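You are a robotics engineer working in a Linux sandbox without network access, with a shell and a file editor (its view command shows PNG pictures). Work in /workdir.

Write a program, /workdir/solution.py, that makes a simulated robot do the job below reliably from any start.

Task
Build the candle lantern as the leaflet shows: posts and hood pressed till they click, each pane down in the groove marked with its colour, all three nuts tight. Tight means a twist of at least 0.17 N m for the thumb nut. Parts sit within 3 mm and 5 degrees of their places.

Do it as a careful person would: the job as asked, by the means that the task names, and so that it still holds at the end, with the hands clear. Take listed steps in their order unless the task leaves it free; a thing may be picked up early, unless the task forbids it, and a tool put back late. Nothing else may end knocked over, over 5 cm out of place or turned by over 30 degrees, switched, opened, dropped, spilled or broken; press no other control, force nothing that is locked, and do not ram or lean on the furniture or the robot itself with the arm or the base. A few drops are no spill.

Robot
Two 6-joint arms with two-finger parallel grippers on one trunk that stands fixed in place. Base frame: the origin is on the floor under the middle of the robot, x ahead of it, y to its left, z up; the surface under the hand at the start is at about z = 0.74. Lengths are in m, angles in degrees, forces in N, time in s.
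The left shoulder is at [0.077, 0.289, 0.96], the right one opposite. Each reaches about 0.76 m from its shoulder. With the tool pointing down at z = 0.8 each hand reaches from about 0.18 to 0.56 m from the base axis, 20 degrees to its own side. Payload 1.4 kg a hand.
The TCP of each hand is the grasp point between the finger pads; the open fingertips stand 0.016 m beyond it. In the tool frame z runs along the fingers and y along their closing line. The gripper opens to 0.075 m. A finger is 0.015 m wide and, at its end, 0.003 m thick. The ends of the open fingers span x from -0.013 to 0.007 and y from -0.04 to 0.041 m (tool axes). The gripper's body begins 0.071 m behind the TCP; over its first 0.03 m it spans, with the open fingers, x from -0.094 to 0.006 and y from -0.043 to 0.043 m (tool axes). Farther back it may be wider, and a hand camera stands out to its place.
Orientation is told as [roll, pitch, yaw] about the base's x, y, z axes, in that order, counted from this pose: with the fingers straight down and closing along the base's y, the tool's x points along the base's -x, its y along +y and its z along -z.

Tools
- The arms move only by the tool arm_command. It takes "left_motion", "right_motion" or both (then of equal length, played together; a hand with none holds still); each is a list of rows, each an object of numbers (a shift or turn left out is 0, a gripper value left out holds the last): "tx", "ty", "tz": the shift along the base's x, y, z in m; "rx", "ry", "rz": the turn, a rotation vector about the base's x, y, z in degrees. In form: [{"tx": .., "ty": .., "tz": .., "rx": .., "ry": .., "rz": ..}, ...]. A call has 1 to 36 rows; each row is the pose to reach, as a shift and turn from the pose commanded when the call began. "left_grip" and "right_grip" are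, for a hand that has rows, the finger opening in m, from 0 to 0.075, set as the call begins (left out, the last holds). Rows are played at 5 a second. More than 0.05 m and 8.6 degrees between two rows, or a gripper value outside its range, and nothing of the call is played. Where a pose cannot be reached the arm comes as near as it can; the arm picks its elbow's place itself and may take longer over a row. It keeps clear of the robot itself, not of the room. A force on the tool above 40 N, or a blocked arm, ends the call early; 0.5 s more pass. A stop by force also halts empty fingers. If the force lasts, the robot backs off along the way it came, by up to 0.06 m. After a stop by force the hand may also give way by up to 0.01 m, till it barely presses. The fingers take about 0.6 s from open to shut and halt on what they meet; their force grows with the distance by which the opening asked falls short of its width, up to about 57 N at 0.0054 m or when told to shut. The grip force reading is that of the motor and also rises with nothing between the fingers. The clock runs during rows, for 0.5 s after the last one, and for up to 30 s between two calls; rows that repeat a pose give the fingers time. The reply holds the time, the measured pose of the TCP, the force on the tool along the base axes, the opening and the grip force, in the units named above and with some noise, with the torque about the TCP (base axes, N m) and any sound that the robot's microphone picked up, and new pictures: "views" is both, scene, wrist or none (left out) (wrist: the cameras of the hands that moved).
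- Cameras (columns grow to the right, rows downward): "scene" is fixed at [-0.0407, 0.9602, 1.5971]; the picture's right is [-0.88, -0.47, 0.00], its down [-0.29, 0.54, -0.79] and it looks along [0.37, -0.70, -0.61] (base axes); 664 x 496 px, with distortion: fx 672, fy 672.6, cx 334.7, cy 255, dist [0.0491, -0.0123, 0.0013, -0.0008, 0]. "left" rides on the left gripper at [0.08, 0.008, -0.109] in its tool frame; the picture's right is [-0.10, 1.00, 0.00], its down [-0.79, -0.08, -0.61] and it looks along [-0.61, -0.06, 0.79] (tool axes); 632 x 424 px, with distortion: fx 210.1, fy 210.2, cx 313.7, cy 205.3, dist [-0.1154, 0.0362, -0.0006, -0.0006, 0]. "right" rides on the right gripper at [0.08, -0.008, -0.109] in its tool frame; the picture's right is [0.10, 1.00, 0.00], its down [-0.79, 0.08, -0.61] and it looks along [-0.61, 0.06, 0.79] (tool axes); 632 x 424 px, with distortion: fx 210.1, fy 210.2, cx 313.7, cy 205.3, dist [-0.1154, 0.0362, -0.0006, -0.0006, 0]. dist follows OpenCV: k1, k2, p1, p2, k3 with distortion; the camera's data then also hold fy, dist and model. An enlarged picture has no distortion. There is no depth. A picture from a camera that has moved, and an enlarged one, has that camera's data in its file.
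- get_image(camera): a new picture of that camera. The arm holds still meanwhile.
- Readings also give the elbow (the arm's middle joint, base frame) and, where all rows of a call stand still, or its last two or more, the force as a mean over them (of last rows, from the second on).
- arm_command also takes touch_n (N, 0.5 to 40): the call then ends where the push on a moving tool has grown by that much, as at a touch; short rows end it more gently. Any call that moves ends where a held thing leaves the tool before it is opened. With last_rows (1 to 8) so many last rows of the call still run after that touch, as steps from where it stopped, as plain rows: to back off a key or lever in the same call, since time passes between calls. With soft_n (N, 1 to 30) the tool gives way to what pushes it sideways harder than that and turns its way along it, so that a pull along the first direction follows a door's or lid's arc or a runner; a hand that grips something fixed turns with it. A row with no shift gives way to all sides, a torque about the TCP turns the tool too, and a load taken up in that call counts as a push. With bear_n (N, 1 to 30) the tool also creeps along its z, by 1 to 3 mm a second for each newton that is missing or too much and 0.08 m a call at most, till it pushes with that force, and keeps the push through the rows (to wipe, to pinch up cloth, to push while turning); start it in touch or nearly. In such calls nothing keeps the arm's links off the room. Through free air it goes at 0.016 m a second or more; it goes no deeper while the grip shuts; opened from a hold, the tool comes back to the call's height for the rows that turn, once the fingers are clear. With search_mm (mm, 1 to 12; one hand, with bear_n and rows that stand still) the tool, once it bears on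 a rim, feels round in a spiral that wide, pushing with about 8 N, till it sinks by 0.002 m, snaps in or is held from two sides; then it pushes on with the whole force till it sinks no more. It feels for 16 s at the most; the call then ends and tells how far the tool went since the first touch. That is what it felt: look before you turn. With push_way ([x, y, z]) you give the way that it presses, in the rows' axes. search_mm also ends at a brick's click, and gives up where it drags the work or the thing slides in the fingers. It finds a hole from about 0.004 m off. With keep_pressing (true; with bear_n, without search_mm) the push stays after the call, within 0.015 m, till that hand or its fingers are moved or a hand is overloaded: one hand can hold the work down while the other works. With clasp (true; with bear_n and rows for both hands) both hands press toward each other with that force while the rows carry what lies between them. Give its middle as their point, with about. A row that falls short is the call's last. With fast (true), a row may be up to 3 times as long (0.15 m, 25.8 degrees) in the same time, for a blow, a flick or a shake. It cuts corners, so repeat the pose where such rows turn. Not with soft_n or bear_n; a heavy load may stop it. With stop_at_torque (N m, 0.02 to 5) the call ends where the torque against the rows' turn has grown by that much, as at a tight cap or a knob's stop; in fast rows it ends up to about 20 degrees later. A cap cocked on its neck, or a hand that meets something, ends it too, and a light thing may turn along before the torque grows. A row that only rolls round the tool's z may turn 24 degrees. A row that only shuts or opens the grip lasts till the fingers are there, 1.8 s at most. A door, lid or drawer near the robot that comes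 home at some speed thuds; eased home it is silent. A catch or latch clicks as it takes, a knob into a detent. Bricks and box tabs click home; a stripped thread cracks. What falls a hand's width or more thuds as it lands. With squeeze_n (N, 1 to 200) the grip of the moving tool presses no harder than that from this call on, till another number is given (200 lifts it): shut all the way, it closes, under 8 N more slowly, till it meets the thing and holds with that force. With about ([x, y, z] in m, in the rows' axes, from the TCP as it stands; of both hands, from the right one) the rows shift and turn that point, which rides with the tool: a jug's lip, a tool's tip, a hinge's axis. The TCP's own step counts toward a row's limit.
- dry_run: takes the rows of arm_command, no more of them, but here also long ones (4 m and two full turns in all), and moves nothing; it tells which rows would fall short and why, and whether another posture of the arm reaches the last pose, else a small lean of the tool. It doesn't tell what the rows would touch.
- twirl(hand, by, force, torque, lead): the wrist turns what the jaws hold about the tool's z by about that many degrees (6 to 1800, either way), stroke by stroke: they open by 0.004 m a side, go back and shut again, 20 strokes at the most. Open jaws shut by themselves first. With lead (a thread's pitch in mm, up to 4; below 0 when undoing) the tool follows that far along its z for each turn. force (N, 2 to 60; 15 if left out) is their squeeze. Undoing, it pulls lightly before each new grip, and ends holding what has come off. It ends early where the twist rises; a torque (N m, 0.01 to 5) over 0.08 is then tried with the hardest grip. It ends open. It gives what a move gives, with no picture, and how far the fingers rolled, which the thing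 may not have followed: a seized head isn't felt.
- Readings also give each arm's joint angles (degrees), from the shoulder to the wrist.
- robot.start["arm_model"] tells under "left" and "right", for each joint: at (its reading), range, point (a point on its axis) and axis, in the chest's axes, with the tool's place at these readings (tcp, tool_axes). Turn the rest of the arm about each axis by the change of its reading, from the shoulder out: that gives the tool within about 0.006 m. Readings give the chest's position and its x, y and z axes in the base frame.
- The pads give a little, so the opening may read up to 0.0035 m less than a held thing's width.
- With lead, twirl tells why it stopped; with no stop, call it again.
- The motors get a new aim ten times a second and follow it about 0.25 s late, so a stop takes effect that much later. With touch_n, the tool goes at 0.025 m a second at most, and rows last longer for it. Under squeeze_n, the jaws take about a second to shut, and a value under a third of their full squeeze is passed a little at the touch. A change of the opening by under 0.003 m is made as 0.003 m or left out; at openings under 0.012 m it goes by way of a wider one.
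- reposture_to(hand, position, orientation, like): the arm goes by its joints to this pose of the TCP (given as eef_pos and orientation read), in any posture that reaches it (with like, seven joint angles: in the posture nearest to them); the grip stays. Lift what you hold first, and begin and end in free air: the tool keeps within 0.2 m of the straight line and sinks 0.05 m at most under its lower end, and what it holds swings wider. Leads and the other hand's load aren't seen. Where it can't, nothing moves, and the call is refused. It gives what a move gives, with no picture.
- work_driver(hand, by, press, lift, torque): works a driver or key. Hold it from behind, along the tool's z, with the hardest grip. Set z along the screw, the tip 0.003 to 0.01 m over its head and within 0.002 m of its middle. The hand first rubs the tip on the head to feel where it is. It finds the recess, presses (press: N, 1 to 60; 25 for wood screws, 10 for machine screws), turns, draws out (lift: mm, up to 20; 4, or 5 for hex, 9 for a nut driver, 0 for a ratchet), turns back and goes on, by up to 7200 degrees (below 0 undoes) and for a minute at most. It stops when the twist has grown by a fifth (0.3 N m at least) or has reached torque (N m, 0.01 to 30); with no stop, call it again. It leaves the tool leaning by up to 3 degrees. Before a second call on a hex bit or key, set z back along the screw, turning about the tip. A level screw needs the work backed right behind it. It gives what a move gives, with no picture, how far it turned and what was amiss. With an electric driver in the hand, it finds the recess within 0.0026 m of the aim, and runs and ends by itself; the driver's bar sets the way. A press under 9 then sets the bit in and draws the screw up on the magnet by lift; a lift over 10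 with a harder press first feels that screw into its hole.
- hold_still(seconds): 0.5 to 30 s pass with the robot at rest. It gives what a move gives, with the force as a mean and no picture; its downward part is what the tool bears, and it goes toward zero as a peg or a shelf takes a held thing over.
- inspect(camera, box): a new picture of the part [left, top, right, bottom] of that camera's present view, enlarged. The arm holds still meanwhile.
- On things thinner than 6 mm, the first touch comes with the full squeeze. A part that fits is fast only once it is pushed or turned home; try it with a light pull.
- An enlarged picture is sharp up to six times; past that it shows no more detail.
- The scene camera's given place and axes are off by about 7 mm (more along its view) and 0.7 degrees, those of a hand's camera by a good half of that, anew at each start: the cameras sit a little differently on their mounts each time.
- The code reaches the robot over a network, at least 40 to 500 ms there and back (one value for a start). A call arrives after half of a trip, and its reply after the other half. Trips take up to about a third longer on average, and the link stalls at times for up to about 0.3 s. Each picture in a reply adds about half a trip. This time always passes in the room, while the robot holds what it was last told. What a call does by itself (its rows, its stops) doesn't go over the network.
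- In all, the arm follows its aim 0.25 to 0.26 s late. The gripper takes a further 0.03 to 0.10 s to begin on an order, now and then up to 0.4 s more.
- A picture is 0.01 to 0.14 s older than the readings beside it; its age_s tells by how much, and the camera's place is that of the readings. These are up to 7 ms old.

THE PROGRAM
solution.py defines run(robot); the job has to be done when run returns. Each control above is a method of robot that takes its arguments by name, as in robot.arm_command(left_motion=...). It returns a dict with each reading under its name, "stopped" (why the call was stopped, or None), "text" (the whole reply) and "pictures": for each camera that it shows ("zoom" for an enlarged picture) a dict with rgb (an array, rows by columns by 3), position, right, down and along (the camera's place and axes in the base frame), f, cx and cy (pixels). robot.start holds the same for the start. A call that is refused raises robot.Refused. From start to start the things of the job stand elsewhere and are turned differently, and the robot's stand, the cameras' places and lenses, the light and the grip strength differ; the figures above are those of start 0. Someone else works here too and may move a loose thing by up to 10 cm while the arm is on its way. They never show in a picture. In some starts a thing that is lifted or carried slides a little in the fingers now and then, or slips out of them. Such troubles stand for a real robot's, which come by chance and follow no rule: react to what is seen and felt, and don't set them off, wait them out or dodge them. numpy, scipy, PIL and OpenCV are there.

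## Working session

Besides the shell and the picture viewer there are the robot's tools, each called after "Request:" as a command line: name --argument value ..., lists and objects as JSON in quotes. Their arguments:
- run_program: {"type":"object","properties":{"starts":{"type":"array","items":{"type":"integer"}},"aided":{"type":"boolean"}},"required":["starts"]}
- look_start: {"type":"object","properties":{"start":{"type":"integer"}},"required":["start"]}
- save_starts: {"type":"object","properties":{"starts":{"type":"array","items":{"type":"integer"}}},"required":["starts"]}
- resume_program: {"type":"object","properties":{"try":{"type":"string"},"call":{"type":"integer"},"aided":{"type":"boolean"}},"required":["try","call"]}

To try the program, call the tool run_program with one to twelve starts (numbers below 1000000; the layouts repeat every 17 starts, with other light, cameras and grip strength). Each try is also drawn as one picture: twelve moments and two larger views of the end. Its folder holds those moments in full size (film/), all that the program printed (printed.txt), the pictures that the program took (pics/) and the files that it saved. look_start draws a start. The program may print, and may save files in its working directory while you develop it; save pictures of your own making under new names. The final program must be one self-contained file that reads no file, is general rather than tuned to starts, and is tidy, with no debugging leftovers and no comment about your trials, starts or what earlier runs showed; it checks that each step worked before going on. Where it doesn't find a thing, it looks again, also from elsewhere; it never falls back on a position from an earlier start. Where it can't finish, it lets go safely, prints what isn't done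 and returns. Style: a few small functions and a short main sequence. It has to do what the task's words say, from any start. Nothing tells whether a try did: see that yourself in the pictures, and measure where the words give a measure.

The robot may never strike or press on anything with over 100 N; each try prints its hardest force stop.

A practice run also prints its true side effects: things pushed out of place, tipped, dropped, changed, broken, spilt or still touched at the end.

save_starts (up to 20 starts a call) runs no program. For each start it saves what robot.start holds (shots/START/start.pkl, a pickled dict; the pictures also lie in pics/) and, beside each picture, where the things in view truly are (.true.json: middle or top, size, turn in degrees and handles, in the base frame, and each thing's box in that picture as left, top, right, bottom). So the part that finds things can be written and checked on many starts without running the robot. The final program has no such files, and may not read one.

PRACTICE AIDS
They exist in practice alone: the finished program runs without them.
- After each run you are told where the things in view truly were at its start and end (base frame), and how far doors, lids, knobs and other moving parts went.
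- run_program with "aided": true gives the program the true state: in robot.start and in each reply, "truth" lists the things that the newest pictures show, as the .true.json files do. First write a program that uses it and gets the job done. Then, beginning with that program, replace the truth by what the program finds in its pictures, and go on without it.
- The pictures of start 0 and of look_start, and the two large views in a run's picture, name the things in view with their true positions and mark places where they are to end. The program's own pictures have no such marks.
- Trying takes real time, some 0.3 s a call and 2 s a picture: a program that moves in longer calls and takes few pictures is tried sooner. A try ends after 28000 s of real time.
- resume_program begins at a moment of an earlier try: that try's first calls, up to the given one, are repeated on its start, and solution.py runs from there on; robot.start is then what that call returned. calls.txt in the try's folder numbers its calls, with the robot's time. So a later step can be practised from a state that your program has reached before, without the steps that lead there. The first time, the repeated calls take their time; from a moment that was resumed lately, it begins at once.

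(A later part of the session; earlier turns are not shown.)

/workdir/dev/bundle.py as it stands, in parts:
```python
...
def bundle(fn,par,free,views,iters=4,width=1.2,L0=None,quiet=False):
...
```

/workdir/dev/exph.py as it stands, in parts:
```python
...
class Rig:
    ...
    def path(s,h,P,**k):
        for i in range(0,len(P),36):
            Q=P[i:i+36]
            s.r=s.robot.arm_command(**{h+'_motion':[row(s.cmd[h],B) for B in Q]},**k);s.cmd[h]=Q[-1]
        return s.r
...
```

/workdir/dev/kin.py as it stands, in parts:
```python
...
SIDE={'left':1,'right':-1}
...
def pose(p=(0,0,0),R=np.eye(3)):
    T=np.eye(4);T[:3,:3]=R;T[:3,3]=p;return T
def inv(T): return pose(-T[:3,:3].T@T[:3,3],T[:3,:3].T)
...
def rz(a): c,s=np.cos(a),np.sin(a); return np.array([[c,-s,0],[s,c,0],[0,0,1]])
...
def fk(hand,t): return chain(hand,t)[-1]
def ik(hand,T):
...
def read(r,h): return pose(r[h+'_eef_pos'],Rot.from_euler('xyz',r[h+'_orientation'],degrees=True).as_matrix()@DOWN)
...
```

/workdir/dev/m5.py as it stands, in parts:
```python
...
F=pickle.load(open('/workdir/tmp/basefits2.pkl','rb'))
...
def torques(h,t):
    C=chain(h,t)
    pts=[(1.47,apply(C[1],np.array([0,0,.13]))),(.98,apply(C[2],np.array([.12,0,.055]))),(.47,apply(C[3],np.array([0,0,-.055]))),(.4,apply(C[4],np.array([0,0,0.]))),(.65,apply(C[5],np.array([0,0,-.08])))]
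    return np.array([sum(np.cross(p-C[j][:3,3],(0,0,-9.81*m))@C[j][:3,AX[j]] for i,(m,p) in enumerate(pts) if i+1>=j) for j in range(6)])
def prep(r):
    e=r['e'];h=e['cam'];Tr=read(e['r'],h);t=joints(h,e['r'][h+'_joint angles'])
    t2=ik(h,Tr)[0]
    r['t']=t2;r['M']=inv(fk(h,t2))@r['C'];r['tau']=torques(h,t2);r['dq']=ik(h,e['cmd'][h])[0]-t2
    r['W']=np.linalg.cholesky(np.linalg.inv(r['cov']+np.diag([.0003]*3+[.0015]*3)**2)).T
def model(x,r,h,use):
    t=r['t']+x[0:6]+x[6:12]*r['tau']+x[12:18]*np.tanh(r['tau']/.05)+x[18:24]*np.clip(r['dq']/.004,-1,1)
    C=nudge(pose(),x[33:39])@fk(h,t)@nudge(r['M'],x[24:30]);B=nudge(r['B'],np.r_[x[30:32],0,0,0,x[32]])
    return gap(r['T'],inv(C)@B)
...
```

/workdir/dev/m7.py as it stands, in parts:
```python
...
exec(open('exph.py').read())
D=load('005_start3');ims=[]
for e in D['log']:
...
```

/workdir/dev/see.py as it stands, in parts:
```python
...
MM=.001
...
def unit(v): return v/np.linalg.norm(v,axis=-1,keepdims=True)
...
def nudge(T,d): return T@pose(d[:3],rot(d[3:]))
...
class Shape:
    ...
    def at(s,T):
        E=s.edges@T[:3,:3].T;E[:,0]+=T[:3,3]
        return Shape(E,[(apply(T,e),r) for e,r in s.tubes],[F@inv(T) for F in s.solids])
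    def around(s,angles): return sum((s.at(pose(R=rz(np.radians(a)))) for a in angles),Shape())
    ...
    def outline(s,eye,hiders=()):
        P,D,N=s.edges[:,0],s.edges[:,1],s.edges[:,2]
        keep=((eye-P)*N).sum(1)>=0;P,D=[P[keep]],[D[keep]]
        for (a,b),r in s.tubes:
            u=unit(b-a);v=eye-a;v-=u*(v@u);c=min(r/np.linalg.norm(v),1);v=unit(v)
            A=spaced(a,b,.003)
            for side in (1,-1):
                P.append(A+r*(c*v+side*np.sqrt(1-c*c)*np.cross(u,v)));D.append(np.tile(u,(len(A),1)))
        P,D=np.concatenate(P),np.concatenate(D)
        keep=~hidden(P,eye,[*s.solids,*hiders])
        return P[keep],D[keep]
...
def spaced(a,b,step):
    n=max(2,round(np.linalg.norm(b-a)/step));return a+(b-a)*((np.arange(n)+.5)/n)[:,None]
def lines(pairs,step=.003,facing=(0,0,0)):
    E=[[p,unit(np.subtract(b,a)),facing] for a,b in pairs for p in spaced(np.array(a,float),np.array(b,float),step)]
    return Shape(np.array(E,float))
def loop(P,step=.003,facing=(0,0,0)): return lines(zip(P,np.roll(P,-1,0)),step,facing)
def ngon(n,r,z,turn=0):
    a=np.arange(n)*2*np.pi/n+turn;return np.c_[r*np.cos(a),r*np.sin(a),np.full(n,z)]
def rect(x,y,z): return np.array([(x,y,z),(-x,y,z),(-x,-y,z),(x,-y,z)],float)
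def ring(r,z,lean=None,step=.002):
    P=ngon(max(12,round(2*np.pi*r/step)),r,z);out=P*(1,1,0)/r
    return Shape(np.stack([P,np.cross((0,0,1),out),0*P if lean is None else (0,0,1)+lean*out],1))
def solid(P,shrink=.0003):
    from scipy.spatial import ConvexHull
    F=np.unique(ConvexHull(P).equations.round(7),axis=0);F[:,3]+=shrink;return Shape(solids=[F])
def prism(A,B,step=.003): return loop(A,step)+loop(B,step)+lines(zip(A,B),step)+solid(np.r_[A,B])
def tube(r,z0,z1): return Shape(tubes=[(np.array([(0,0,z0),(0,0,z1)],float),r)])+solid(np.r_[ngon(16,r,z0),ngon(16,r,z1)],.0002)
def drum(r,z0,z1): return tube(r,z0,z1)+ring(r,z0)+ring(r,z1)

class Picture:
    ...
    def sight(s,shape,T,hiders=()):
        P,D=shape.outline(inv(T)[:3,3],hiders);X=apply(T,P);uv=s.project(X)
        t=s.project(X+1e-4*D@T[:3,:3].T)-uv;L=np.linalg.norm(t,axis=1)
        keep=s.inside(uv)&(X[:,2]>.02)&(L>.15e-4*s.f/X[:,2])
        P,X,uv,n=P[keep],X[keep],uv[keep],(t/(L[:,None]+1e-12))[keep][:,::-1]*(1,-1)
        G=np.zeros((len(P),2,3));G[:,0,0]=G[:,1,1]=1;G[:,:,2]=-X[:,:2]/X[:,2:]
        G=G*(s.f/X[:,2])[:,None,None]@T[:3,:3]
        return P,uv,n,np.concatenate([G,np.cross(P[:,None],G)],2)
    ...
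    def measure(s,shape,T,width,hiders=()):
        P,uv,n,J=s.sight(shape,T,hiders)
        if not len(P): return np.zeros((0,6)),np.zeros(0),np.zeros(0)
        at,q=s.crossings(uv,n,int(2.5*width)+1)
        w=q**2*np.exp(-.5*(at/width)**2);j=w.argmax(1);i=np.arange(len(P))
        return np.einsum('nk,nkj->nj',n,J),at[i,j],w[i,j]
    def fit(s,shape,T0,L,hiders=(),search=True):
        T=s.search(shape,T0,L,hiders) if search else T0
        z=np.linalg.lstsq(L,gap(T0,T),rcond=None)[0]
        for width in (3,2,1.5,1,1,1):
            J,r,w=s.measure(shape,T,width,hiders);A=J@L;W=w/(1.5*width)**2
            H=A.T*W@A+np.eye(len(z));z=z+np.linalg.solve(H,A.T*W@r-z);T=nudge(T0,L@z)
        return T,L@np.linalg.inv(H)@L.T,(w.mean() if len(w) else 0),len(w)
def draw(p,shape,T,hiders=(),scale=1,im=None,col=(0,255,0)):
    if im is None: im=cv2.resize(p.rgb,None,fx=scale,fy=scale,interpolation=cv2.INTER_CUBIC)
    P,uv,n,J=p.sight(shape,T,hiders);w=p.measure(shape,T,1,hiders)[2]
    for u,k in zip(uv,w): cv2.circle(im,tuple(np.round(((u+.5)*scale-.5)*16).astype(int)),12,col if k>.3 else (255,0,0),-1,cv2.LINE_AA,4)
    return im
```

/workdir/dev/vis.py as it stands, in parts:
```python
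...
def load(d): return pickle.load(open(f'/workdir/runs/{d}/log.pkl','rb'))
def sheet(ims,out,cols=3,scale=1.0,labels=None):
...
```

View /workdir/tmp/a.png

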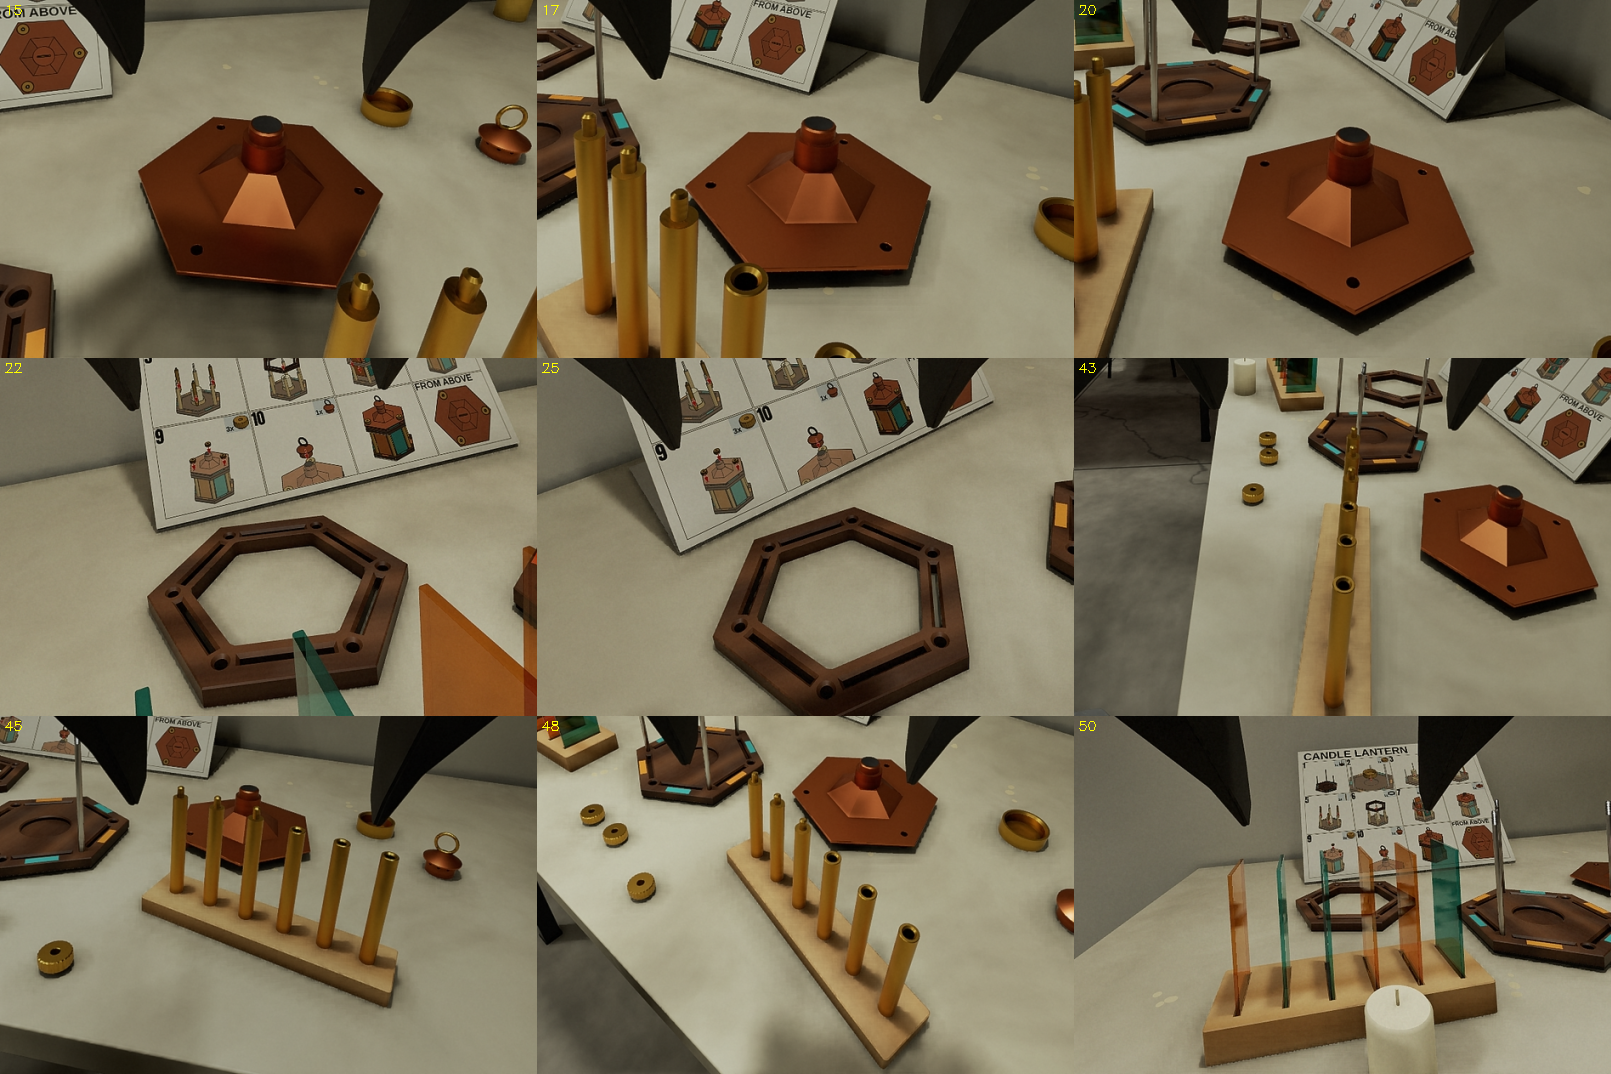

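```bash
cd /workdir/dev; cat > cal2.py <<'E'
from m5 import *
from vis import *
import os
def campose(p):
    U,_,V=np.linalg.svd(np.c_[p['right'],p['down'],p['along']]);return pose(p['position'],U@V)
sd=np.array([.05]*6+[0,.01,.01,.03,.03,.03]+[0,0,0,.01,.01,.01]+[.01]*6+[.004]*3+[.007]*3+[.0004,.0004,.006]+[.005]*3+[.01]*3)
if not os.path.exists('/workdir/tmp/cal.pkl'):
  CAL={}
  for d in F:
   for h in SIDE:
    R=[r for r in F[d] if r['e']['cam']==h]
    for r in R: prep(r)
    f=lambda z:np.concatenate([r['W']@model(z*sd,r,h,0) for r in R]+[z])
    CAL[d[4:],h]=least_squares(f,np.zeros(len(sd)),max_nfev=10,loss='soft_l1',f_scale=2).x*sd
  pickle.dump(CAL,open('/workdir/tmp/cal.pkl','wb'))
CAL=pickle.load(open('/workdir/tmp/cal.pkl','rb'))
def true_tool(e,h,start):
    x=CAL[start,h];t=ik(h,read(e['r'],h))[0];tau=torques(h,t);dq=ik(h,e['cmd'][h])[0]-t
    return nudge(pose(),x[33:39])@fk(h,t+x[0:6]+x[6:12]*tau+x[12:18]*np.tanh(tau/.05)+x[18:24]*np.clip(dq/.004,-1,1))
def camera(e,start):
    h=e['cam'];M=inv(read(e['r'],h))@campose(e['pic'])
    return true_tool(e,h,start)@nudge(M,CAL[start,h][24:30])
if __name__=='__main__':
    for k,x in CAL.items(): print(k,np.degrees(x[:6]).round(1),np.degrees(x[7:12]).round(2),np.degrees(x[15:24]).round(2),(x[24:27]*1e3).round(1),np.degrees(x[27:30]).round(2),(x[33:36]*1e3).round(1),np.degrees(x[36:39]).round(2))
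    D=load('006_start2')
    for t in D['start']['truth']: print(t)
E
python3 cal2.py | cut -c1-330
```

```text
('start2', 'left') [-1.1 -0.9 -0.2 -3.6  0.7  1.9] [ 0.07  0.04 -0.78 -0.14  0.  ] [-0.14 -0.08  0.   -0.09  0.02  0.    0.05 -0.08  0.  ] [-0.4 -0.4  0.1] [-0.12  0.07  0.02] [-1.8 -0.6 -1.7] [-0.02 -0.4   0.07]
('start2', 'right') [-0.6  0.4  0.2  1.2  0.9  4.3] [ 0.   -0.03 -0.14 -0.73  0.  ] [ 0.05 -0.07  0.   -0.19 -0.07 -0.02 -0.02 -0.02 -0.06] [-0.1 -0.5  3.2] [-0.18  0.05 -0.07] [ 1.5 -0.1 -1.5] [-0.12  0.06  0.08]
('start4', 'left') [-0.3 -0.   0.1 -1.5  0.5 -2.6] [-0.    0.07 -0.06  0.35 -0.  ] [-0.06  0.22 -0.   -0.11 -0.06 -0.02 -0.01  0.07 -0.02] [ 0.2 -1.7 -1.9] [0.11 0.05 0.09] [-1.1  0.1 -1.1] [ 0.02 -0.28  0.06]
('start4', 'right') [-0.3 -0.1 -0.1  0.2  0.3 -1.2] [0.01 0.   0.32 0.46 0.  ] [ 0.01  0.14  0.   -0.12 -0.04  0.01  0.02 -0.05 -0.01] [-0.1  0.  -1. ] [ 0.07 -0.01  0.03] [-0.5 -0.2  0.3] [ 0.03 -0.07 -0.05]
('start10', 'left') [ 0.8 -0.3 -0.1 -0.1 -1.2 -0.5] [ 0.02  0.08  0.44  0.04 -0.  ] [-0.    0.01  0.   -0.15 -0.04 -0.01 -0.01 -0.05 -0.05] [ 1.3  0.9 -0.7] [-0.09  0.13  0.07] [ 0.  -0.3  0.9] [ 0.16 -0.11  0.03]
('start10', 'right') [ 0.2  0.4 -0.1 -1.1 -1.6  1.7] [ 0.03  0.   -0.38 -0.1   0.  ] [-0.04 -0.09 -0.   -0.17 -0.1  -0.03 -0.06 -0.03 -0.02] [-0.5 -0.3  0.4] [-0.03 -0.06 -0.08] [-0.1  0.4 -0.7] [-0.12 -0.05  0.01]
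('start3', 'left') [ 0.4  0.2  0.3  0.3 -0.6  1.3] [ 0.    0.   -0.14 -0.23 -0.  ] [ 0.01 -0.14 -0.   -0.14 -0.03 -0.02 -0.   -0.03 -0.07] [1.3 1.2 2.3] [-0.05  0.06 -0.02] [ 1.  -0.1  0.1] [ 0.01  0.24 -0.06]
('start3', 'right') [-0.8  0.2  0.6  1.3 -1.3  2.4] [ 0.06  0.12  0.34 -0.02  0.  ] [ 0.05 -0.01 -0.   -0.01 -0.02  0.02  0.   -0.01  0.  ] [-0.5  0.1 -0.1] [ 0.02  0.01 -0.04] [ 0.3 -0.6  0.3] [ 0.04  0.02 -0.02]
{'name': 'lantern base', 'centre': [0.573, 0.074, 0.815], 'size': [0.184, 0.159, 0.149], 'yaw': -1.0, 'tilt': 0, 'foot_top_z': [0.74, 0.889]}
{'name': 'column sleeve', 'centre': [0.468, -0.209, 0.804], 'size': [0.013, 0.013, 0.096], 'yaw': -105.0, 'tilt': 0, 'foot_top_z': [0.756, 0.852]}
{'name': 'column sleeve', 'centre': [0.459, -0.244, 0.804], 'size': [0.013, 0.013, 0.096], 'yaw': -105.0, 'tilt': 0, 'foot_top_z': [0.756, 0.852]}
{'name': 'column sleeve', 'centre': [0.449, -0.278, 0.804], 'size': [0.013, 0.013, 0.096], 'yaw': -105.0, 'tilt': 0, 'foot_top_z': [0.756, 0.852]}
{'name': 'candle cup', 'centre': [0.723, -0.319, 0.749], 'size': [0.051, 0.051, 0.018], 'yaw': -41.0, 'tilt': 0, 'foot_top_z': [0.74, 0.758]}
{'name': 'lantern candle', 'centre': [0.393, 0.285, 0.775], 'size': [0.04, 0.04, 0.07], 'yaw': -86.0, 'tilt': 0, 'foot_top_z': [0.74, 0.81]}
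{'name': 'slotted frame', 'centre': [0.692, 0.284, 0.746], 'size': [0.184, 0.159, 0.012], 'yaw': -103.0, 'tilt': 0, 'foot_top_z': [0.74, 0.752]}
{'name': 'orange pane', 'centre': [0.477, 0.396, 0.808], 'size': [0.052, 0.003, 0.125], 'yaw': 4.0, 'tilt': 1, 'foot_top_z': [0.746, 0.871]}
{'name': 'teal pane', 'centre': [0.479, 0.36, 0.808], 'size': [0.052, 0.003, 0.125], 'yaw': 4.0, 'tilt': 1, 'foot_top_z': [0.746, 0.871]}
{'name': 'orange pane', 'centre': [0.486, 0.252, 0.808], 'size': [0.052, 0.003, 0.125], 'yaw': 4.0, 'tilt': 1, 'foot_top_z': [0.746, 0.871]}
{'name': 'teal pane', 'centre': [0.481, 0.324, 0.808], 'size': [0.052, 0.003, 0.125], 'yaw': 4.0, 'tilt': 1, 'foot_top_z': [0.746, 0.871]}
{'name': 'orange pane', 'centre': [0.483, 0.288, 0.808], 'size': [0.052, 0.003, 0.125], 'yaw': 4.0, 'tilt': 1, 'foot_top_z': [0.746, 0.871]}
{'name': 'teal pane', 'centre': [0.488, 0.216, 0.808], 'size': [0.052, 0.003, 0.125], 'yaw': 4.0, 'tilt': 1, 'foot_top_z': [0.746, 0.871]}
{'name': 'copper roof', 'centre': [0.652, -0.146, 0.773], 'size': [0.184, 0.159, 0.066], 'yaw': 6.0, 'tilt': 0, 'foot_top_z': [0.74, 0.806]}
{'name': 'corner post', 'centre': [0.497, -0.105, 0.804], 'size': [0.013, 0.013, 0.115], 'yaw': -105.0, 'tilt': 0, 'foot_top_z': [0.747, 0.862]}
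{'name': 'thumb nut', 'centre': [0.425, 0.087, 0.747], 'size': [0.025, 0.025, 0.014], 'yaw': -172.0, 'tilt': 0, 'foot_top_z': [0.74, 0.754]}
```

```bash
cd /workdir/dev; python3 - <<'E'
s=open('see.py').read()
s=s.replace("""        for (a,b),r in s.tubes:
            u=unit(b-a);v=eye-a;v-=u*(v@u);c=min(r/np.linalg.norm(v),1);v=unit(v)
            A=spaced(a,b,.003)
            for side in (1,-1):
                P.append(A+r*(c*v+side*np.sqrt(1-c*c)*np.cross(u,v)));D.append(np.tile(u,(len(A),1)))
""","""        for (a,b),(r0,r1) in s.tubes:
            u=unit(b-a);v=eye-a;up=v@u;v-=u*up;c=(r0+(r1-r0)*up/np.linalg.norm(b-a))/np.linalg.norm(v);v=unit(v)
            for side in (1,-1) if abs(c)<1 else ():
                e=c*v+side*np.sqrt(1-c*c)*np.cross(u,v);A=spaced(a+r0*e,b+r1*e,.003)
                P.append(A);D.append(np.tile(unit(A[1]-A[0]),(len(A),1)))
""")
s=s.replace("def tube(r,z0,z1): return Shape(tubes=[(np.array([(0,0,z0),(0,0,z1)],float),r)])+solid(np.r_[ngon(16,r,z0),ngon(16,r,z1)],.0002)",
"def tube(r,z0,z1,r1=None):\n    r1=r if r1 is None else r1\n    return Shape(tubes=[(np.array([(0,0,z0),(0,0,z1)],float),(r,r1))])+solid(np.r_[ngon(16,r,z0),ngon(16,r1,z1)],.0002)")
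open('see.py','w').write(s)
E
cat > p1.py <<'E'
from cal2 import *
from bundle import bundle
import sys
D=load('006_start2');L=D['log']
def cup(R,H,r1,r2,c): return drum(R,0,H)+ring(r1,H)+ring(r2,H-c,-1)+Shape()
def cupm(**k):
    s=cup(**k);s.solids=tube(k['R'],0,k['H']-.003).solids;return s
def candle(R,H,r,c,w): return tube(R,c,H-c)+ring(r,H)+ring(R,c)+ring(R,H-c)+tube(w,H,.07)
def nut(R,Z,H,r,rt): return tube(R,Z,H-.001)+ring(R,Z)+ring(rt,H)+ring(r,H,step=.001)
def hood(rs,R,Z,rt,zt): return tube(rs,0,Z)+ring(rs,0)+ring(R,Z)+tube(R,Z,zt,rt)
def roof(R,Z0,Z1,hr,P0,P1,zp,rc,zc,rn,zn,rt,H):
    s=prism(ngon(6,R,Z0),ngon(6,R,Z1))+prism(ngon(6,P0,Z1),ngon(6,P1,zp))+ring(hr,Z1,step=.001).at(pose((.074,0,0))).around((0,120,240))
    return s+tube(rc,zp,zc)+ring(rc,zc)+tube(rn,zc,zn)+ring(rn,zn)+ring(rt,H)
def frame(R,H,ri,hr,hr2,c2,ga,gl,gw,c3):
    s=loop(ngon(6,R,0))+loop(ngon(6,R,H))+lines(zip(ngon(6,R,0),ngon(6,R,H)))+loop(ngon(6,ri,0))+loop(ngon(6,ri,H))
    s+=solid(np.concatenate([ngon(6,r,z)[:2] for r in(R,ri) for z in (0,H-.003)])).around(range(0,360,60))
    s+=(loop(rect(gw,gl,H)+(ga,0,0),.004)+loop(rect(gw-c3,gl-c3,H-c3)+(ga,0,0),.004)).around(range(30,360,60))
    s+=(ring(hr,H)+ring(hr2,H-c2,-1)).at(pose((.074,0,0))).around(range(0,360,60))
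    return s
def posts(Lh,W,H,R,pr,pt,pz,ir,ic):
    s=prism(rect(Lh,W,0),rect(Lh,W,H),.005)
    post=drum(R,.016,.112)+tube(pr,.112,pz)+ring(pt,.122,step=.001);sl=drum(R,.016,.112)+ring(ir,.112,step=.001)+ring(ic,.1105,-1,step=.001)
    for k in range(6): s+=(post if k<3 else sl).at(pose(((k-2.5)*.036,0,0)))
    return s
def panes(Lh,W,H,w,t):
    s=prism(rect(W,Lh,0),rect(W,Lh,H),.005)
    for k in range(6): s+=(loop(rect(w,t,.131))+lines(zip(rect(w,t,H),rect(w,t,.131)))).at(pose((0,(k-2.5)*.036,0)))
    return s
M=dict(cup=(cupm,dict(R=25.5,H=18,r1=22.7,r2=20.7,c=2),(.723,-.319),0),candle=(candle,dict(R=20,H=62,r=18.5,c=1.5,w=1),(.393,.285),0),
 nut=(nut,dict(R=12.3,Z=4,H=14,r=3.2,rt=11.8),(.425,.087),0),hood=(hood,dict(rs=17,R=22.5,Z=18,rt=5,zt=28),(.628,-.38),0),
 roof=(roof,dict(R=92,Z0=10,Z1=13,hr=4,P0=48,P1=20,zp=35,rc=14,zc=53,rn=12,zn=64,rt=10,H=66),(.652,-.146),6),
 frame=(frame,dict(R=91.7,H=12,ri=61,hr=6,hr2=4,c2=2,ga=64.1,gl=28.6,gw=4.1,c3=2),(.692,.284),-103),
 posts=(posts,dict(Lh=110,W=19,H=16,R=6.5,pr=3,pt=2,pz=120.5,ir=5.3,ic=3.8),(.473,-.1917),-105),
 panes=(panes,dict(Lh=110,W=36,H=22,w=26,t=1.5),(.4823,.306),4))
if __name__=='__main__':
  ims=[]
  for tag in sys.argv[2:]:
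    fn,par,xy,yaw=M[tag];par={k:v*MM for k,v in par.items()};S=fn(**par)
    B=pose((*xy,.74),rz(np.radians(yaw)));E=[e for e in L if e['tag']==tag and e['cam']!='scene']
    V=[dict(p=Picture(e['pic']),T=inv(camera(e,'start2'))@B) for e in E]
    if sys.argv[1]=='fit':
        for v in V:
            v['L']=np.diag([.001]*3+[.002]*3);v['T']=v['p'].fit(S,v['T'],np.diag([.002]*3+[.003,.003,.01]))[0]
        print(tag);par=bundle(fn,par,list(par),V,8,quiet=True);S=fn(**par)
        print([np.round((inv(B)@camera(e,'start2')@v['T'])[:3,3]*1e3,1).tolist() for e,v in zip(E,V)])
    for v in V[0],V[5]:
        im=draw(v['p'],S,v['T']);uv=v['p'].sight(S,v['T'])[1];lo=np.maximum(uv.min(0)-30,0).astype(int);hi=(uv.max(0)+30).astype(int)
        k=min(520/(hi-lo)[0],400/(hi-lo)[1]);im=draw(v['p'],S,v['T'],scale=k)
        ims.append(im[int(lo[1]*k):int(hi[1]*k),int(lo[0]*k):int(hi[0]*k)][::-1,::-1])
  sheet(ims,'a.png',4 if len(ims)>4 else 2,.8 if len(ims)>4 else 1.3)
E
python3 p1.py show cup candle nut hood roof frame posts panes
```

```text
(no output)
```

View /workdir/tmp/a.png

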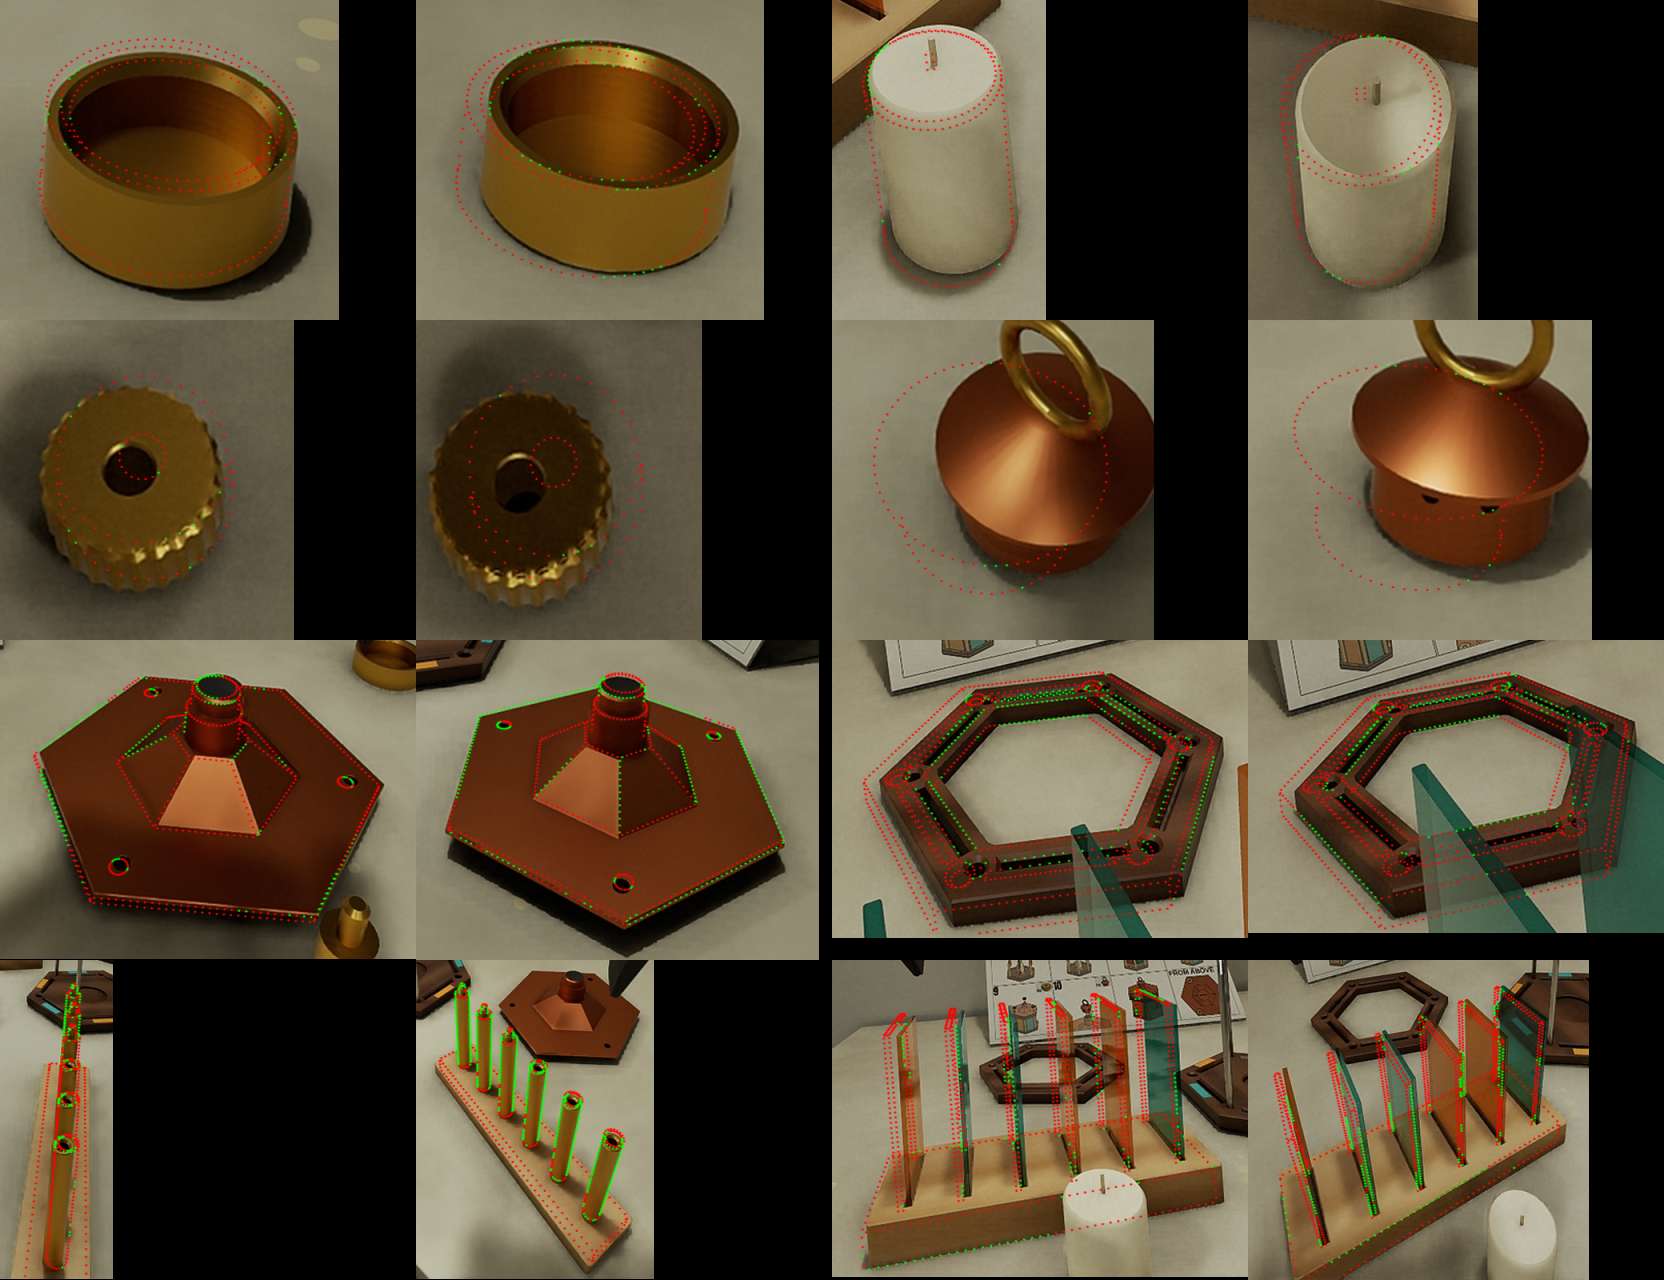

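```bash
cd /workdir/dev; python3 - <<'E'
s=open('p1.py').read()
s=s.replace("v['T']=v['p'].fit(S,v['T'],np.diag([.002]*3+[.003,.003,.01]))[0]","v['T']=v['p'].fit(S,v['T'],np.diag([.005,.005,.002]+[.003,.003,.01]))[0]")
s=s.replace("par=bundle(fn,par,list(par),V,8,quiet=True)","par=bundle(fn,par,[k for k in par if k not in FIX[tag]],V,10,width=1.5,quiet=True)")
s=s.replace("if __name__","FIX=dict(cup=['H'],candle=['R'],nut=['H'],hood=[],roof=['H'],frame=['ga'],posts=[],panes=[])\nif __name__")
s=s.replace("Lh=110,W=19,H=16","Lh=110,W=22,H=16").replace("Z0=10,Z1=13","Z0=12,Z1=14").replace("ri=61","ri=62").replace("rs=17,R=22.5,Z=18","rs=18,R=23,Z=19")
open('p1.py','w').write(s)
E
python3 p1.py fit cup candle nut hood roof frame posts panes
```

```text
cup
9 0.63 {'R': 25.16, 'r1': 23.03, 'r2': 20.92, 'c': 2.86}
sd {'R': 0.04, 'r1': 0.03, 'r2': 0.04, 'c': 0.04}
[[-3.6, -4.8, 0.9], [-3.8, -4.7, 0.3], [-4.0, -4.3, 0.6], [-2.6, -3.0, 1.5], [-3.5, -3.6, 0.7], [-3.1, -2.9, 1.1]]
candle
9 0.435 {'H': 60.44, 'r': 19.33, 'c': 0.87, 'w': 1.0}
sd {'H': 0.16, 'r': 0.04, 'c': 0.08, 'w': 0.07}
[[2.6, -5.4, -1.6], [0.6, -2.7, 0.9], [-1.5, 2.3, 6.4], [-1.1, -1.6, 0.8], [0.1, -4.0, -1.4], [-2.0, -3.7, 3.9]]
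nut
9 0.581 {'R': 12.34, 'Z': 4.52, 'r': 3.77, 'rt': 11.89}
sd {'R': 0.05, 'Z': 0.15, 'r': 0.03, 'rt': 0.03}
[[2.1, 1.8, 0.8], [2.5, 2.1, 0.7], [1.2, 2.4, -1.3], [-2.2, 4.3, -0.6], [3.1, 4.7, 1.1], [2.5, 4.8, 0.7]]
hood
9 0.689 {'rs': 17.48, 'R': 22.61, 'Z': 17.47, 'rt': 4.93, 'zt': 27.88}
sd {'rs': 0.06, 'R': 0.03, 'Z': 0.1, 'rt': 5.0, 'zt': 5.0}
[[12.9, -7.8, -7.3], [13.5, -12.6, -7.2], [14.9, -10.5, -6.9], [13.5, -12.1, -7.5], [13.1, -13.1, -5.3], [14.5, -10.9, -5.2]]
roof
9 0.691 {'R': 92.21, 'Z0': 12.87, 'Z1': 14.55, 'hr': 3.64, 'P0': 48.03, 'P1': 18.89, 'zp': 36.11, 'rc': 15.95, 'zc': 55.93, 'rn': 12.31, 'zn': 64.74, 'rt': 10.93}
sd {'R': 0.06, 'Z0': 0.1, 'Z1': 0.08, 'hr': 0.04, 'P0': 0.06, 'P1': 0.08, 'zp': 0.11, 'rc': 0.06, 'zc': 0.12, 'rn': 0.06, 'zn': 0.09, 'rt': 0.06}
[[-0.9, -2.1, -0.3], [-1.4, -1.5, -1.1], [-2.2, -1.6, -1.0], [-0.8, -3.0, -1.0], [-1.6, -3.6, -0.9], [-2.0, -2.4, -0.9]]
frame
9 0.573 {'R': 91.97, 'H': 11.46, 'ri': 62.35, 'hr': 5.36, 'hr2': 3.76, 'c2': 1.64, 'gl': 28.49, 'gw': 4.07, 'c3': 1.81}
sd {'R': 0.03, 'H': 0.05, 'ri': 0.04, 'hr': 0.04, 'hr2': 0.04, 'c2': 0.06, 'gl': 0.06, 'gw': 0.02, 'c3': 0.03}
[[6.7, 4.1, -2.0], [7.5, 2.9, -1.6], [6.7, 3.5, -2.4], [10.7, -11.1, -7.7], [-2.6, 24.0, 4.4], [6.5, 5.0, -3.0]]
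posts
9 0.658 {'Lh': 112.14, 'W': 24.59, 'H': 14.82, 'R': 6.44, 'pr': 2.9, 'pt': 1.81, 'pz': 120.5, 'ir': 5.52, 'ic': 3.8}
sd {'Lh': 0.1, 'W': 0.05, 'H': 0.11, 'R': 0.02, 'pr': 0.08, 'pt': 0.08, 'pz': 5.0, 'ir': 0.03, 'ic': 5.0}
[[2.2, -2.4, -0.2], [2.6, -2.2, -0.4], [2.7, -1.7, 0.5], [1.8, -1.9, -0.5], [1.4, -1.0, 0.4], [1.8, -2.5, -0.4]]
panes
9 0.63 {'Lh': 110.85, 'W': 36.73, 'H': 25.13, 'w': 26.94, 't': 0.0}
sd {'Lh': 0.08, 'W': 0.05, 'H': 0.08, 'w': 0.03, 't': 0.01}
[[-1.3, -3.6, 0.1], [-4.4, -1.6, 3.3], [-4.1, -2.2, 1.5], [-0.7, -1.5, 5.6], [-1.9, -1.0, 4.1], [-5.1, -0.6, 6.0]]
```

View /workdir/tmp/a.png

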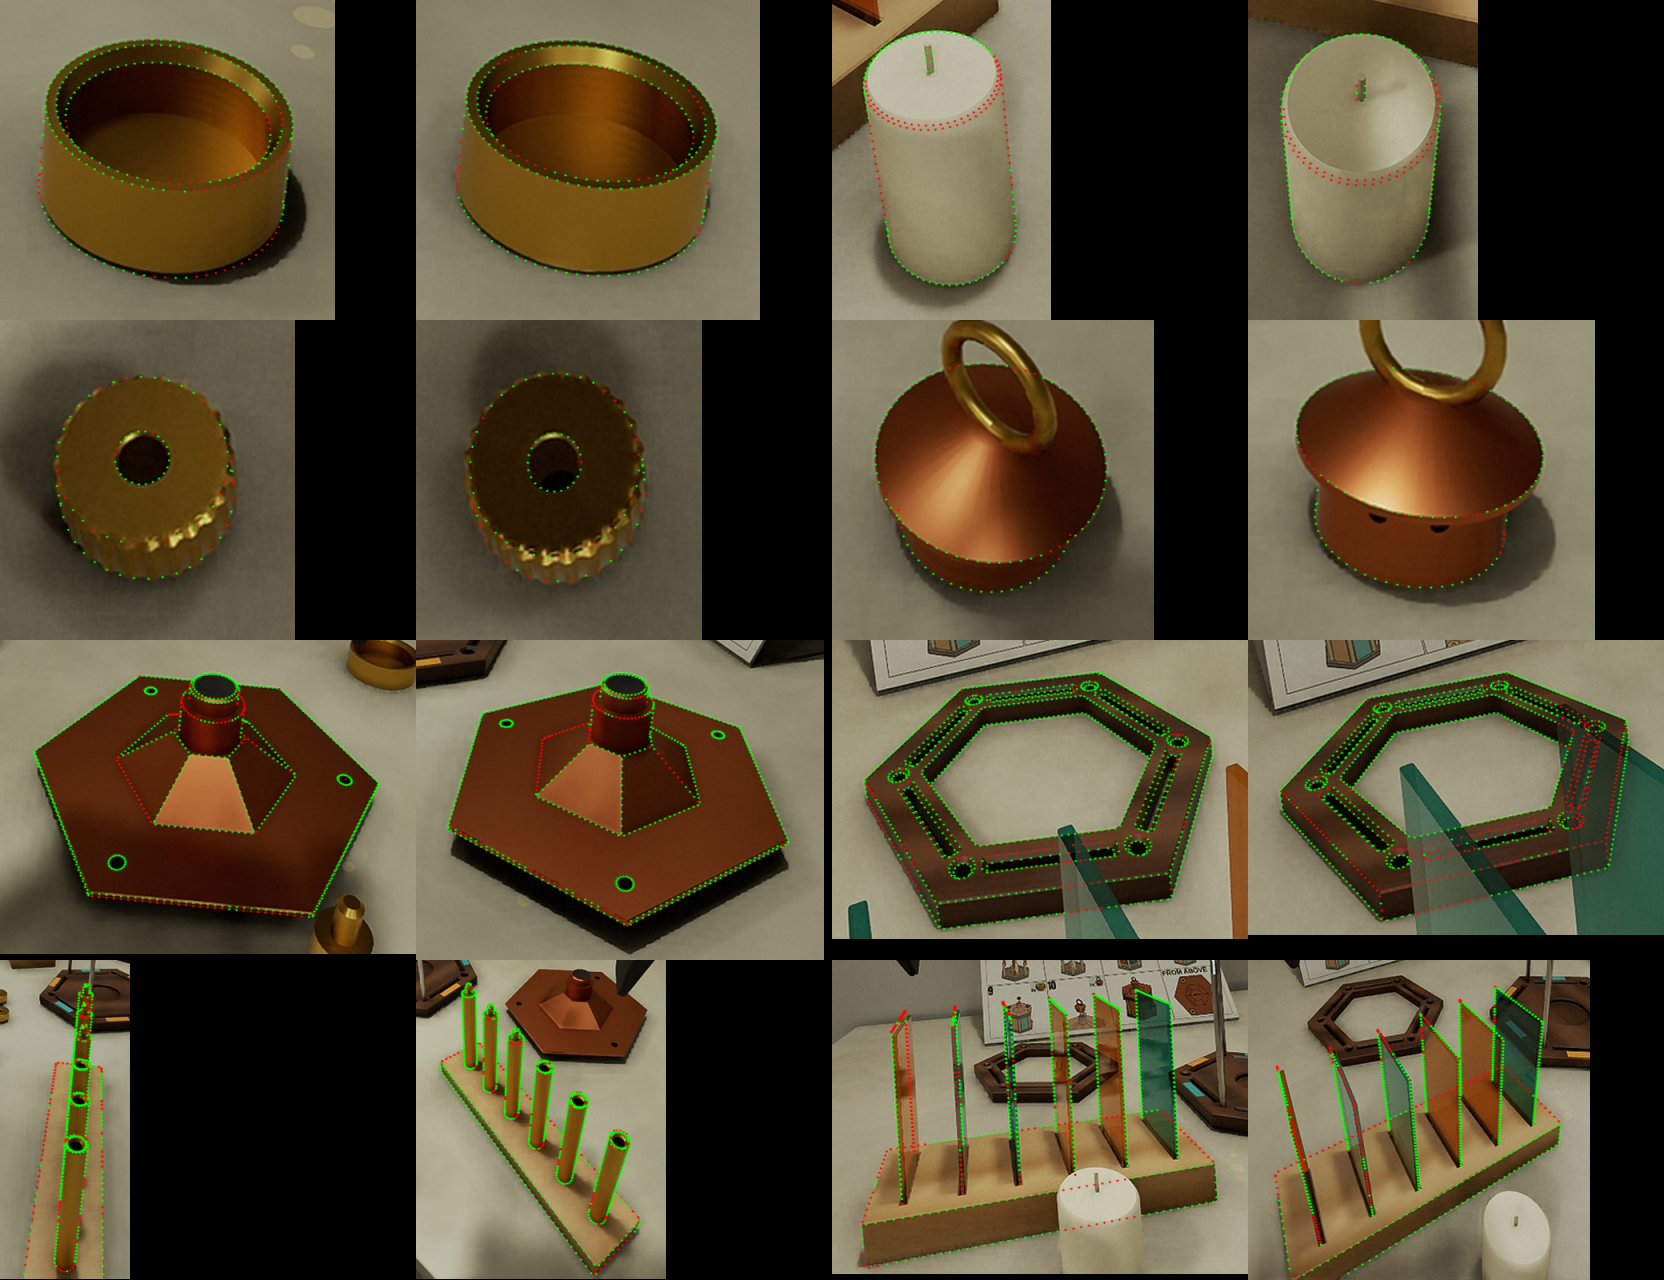

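```bash
cd /workdir/dev; python3 -c "
from vis import *
D=load('006_start2')
L=D['log']
ks=[56,58,60,61,63,65]
for k in ks: print(k,L[k]['box'],L[k]['r'][L[k]['cam']+'_grip_width'],L[k]['pic']['f'],L[k].get('grip'))
sheet([(np.clip(L[k]['pic']['rgb']/255*2,0,1)**.7*255).astype('u1') for k in ks],'a.png',3,.85,ks)
"
```

```text
56 [241, 136, 388, 282] 0.075 589.5 0.075
58 [241, 136, 388, 282] 0.03 589.5 0.03
60 [241, 136, 388, 282] 0.0 589.5 0
61 [240, 136, 386, 281] 0.075 594.2 0.075
63 [240, 136, 386, 281] 0.03 594.2 0.03
65 [240, 136, 386, 281] 0.0 594.2 0
```

View /workdir/tmp/a.png

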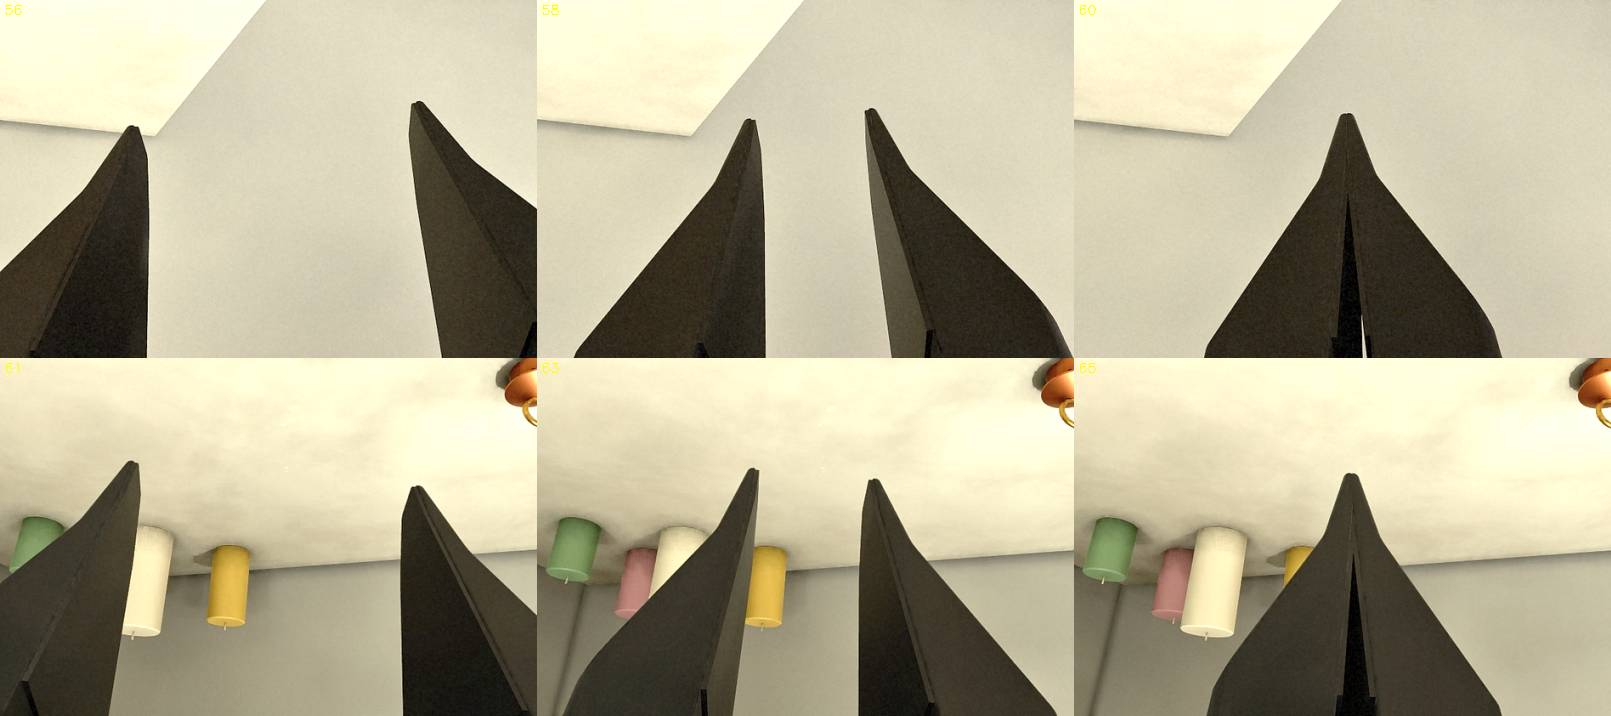

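```bash
cd /workdir/dev; cat > p2.py <<'E'
from cal2 import *
def finger(p):
    outer=[(p['x0'],p['y0'],p['z0']),(p['x1'],p['y1'],p['z1']),(p['x2'],p['y2'],p['z2'])]
    back=[(p['bx0'],0,p['bz0']),(p['bx1'],p['by1'],p['bz1']),(p['bx2'],p['by2'],-.04)]
    def seg(a,b,n): return [[np.add(a,np.subtract(b,a)*t),unit(np.subtract(b,a)),(0,0,0)] for t in np.linspace(.12,.88,n)]
    E=seg(outer[0],outer[1],14)+seg(outer[1],outer[2],20)+seg((p['tx'],0,.016),(p['tx'],.002,.016),3)
    return np.array(E,float),np.array(seg(back[0],back[1],8)+seg(back[1],back[2],16),float)
def jaws(p,w):
    E,B=finger(p)
    if w>.04: E=np.r_[E,B]
    E[:,0,1]+=w/2;return Shape(np.r_[E,E*(1,-1,1)])
par=dict(x0=6.5,y0=2,z0=16,x1=6.5,y1=6.5,z1=-8,x2=6.5,y2=23,z2=-48,bx0=-7,bz0=16,bx1=-25,by1=0,bz1=-6,bx2=-60,by2=1,tx=6.5)
par={k:v*MM for k,v in par.items()}
V=[]
for d in ('006_start2','005_start3'):
    for e in load(d)['log']:
        if e['tag']=='fingers':
            h=e['cam'];V.append(dict(g=(d,h),p=Picture(e['pic']),T=inv(campose(e['pic']))@read(e['r'],h),w=e['r'][h+'_grip_width']))
G=sorted({v['g'] for v in V});print(G,len(V))
free=[k for k in par if k not in('z0','bz0','z2','tx')];mount={g:np.zeros(6) for g in G};p0=dict(par)
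for it,width in enumerate((12,10,8,6,5,4,3,2,2,1.5,1,1,1)):
    n=len(free)+6*len(G);sd_=np.r_[[.0007 if k[0]=='x' else .01 for k in free],np.tile([.003]*3+[.007]*3,len(G))]
    H=np.diag(sd_**-2.);b=-H@np.r_[[par[k]-p0[k] for k in free],np.concatenate([mount[g] for g in G])];qs=[]
    for v in V:
        p=v['p'];T=nudge(v['T'],mount[v['g']]);S=jaws(par,v['w']);P,uv,nn,_=p.sight(S,T);J,r,w=p.measure(S,T,width);qs.append(w.mean())
        A=np.zeros((len(r),n));i=len(free)+6*G.index(v['g']);A[:,i:i+6]=J
        for j,k in enumerate(free): A[:,j]=((p.sight(jaws({**par,k:par[k]+1e-8},v['w']),T)[1]-uv)*nn).sum(1)/1e-8
        w=w/width**2;H+=A.T*w@A;b+=A.T*w@r
    d=np.linalg.solve(H,b)
    for j,k in enumerate(free): par[k]+=d[j]
    for j,g in enumerate(G): mount[g]+=d[len(free)+6*j:][:6]
print(np.mean(qs),{k:round(float(v)*1e3,1) for k,v in par.items()})
for g in G: print(g,(mount[g][:3]*1e3).round(1),np.degrees(mount[g][3:]).round(2))
sheet([draw(v['p'],jaws(par,v['w']),nudge(v['T'],mount[v['g']])) for v in [V[0],V[1],V[4],V[5],V[-4],V[-2]]],'a.png',3,.8)
E
python3 p2.py
```

```text
[('005_start3', 'left'), ('005_start3', 'right'), ('006_start2', 'left'), ('006_start2', 'right')] 20
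0.6964120862775185 {'x0': 6.8, 'y0': 2.8, 'z0': 16.0, 'x1': 7.0, 'y1': 7.6, 'z1': -12.0, 'x2': 7.1, 'y2': 22.6, 'z2': -48.0, 'bx0': -3.6, 'bz0': 16.0, 'bx1': -17.2, 'by1': 0.1, 'bz1': 1.6, 'bx2': -54.9, 'by2': 2.7, 'tx': 6.5}
('005_start3', 'left') [ 5.  -2.4 -7.4] [ 0.19 -0.34  0.48]
('005_start3', 'right') [-4.2  3.1  2.4] [ 0.21 -0.34 -0.11]
('006_start2', 'left') [ 1.3  1.6 -7.1] [-0.03  0.19 -0.15]
('006_start2', 'right') [ 0.9  1.3 -6.5] [-0.    0.24  0.18]
```

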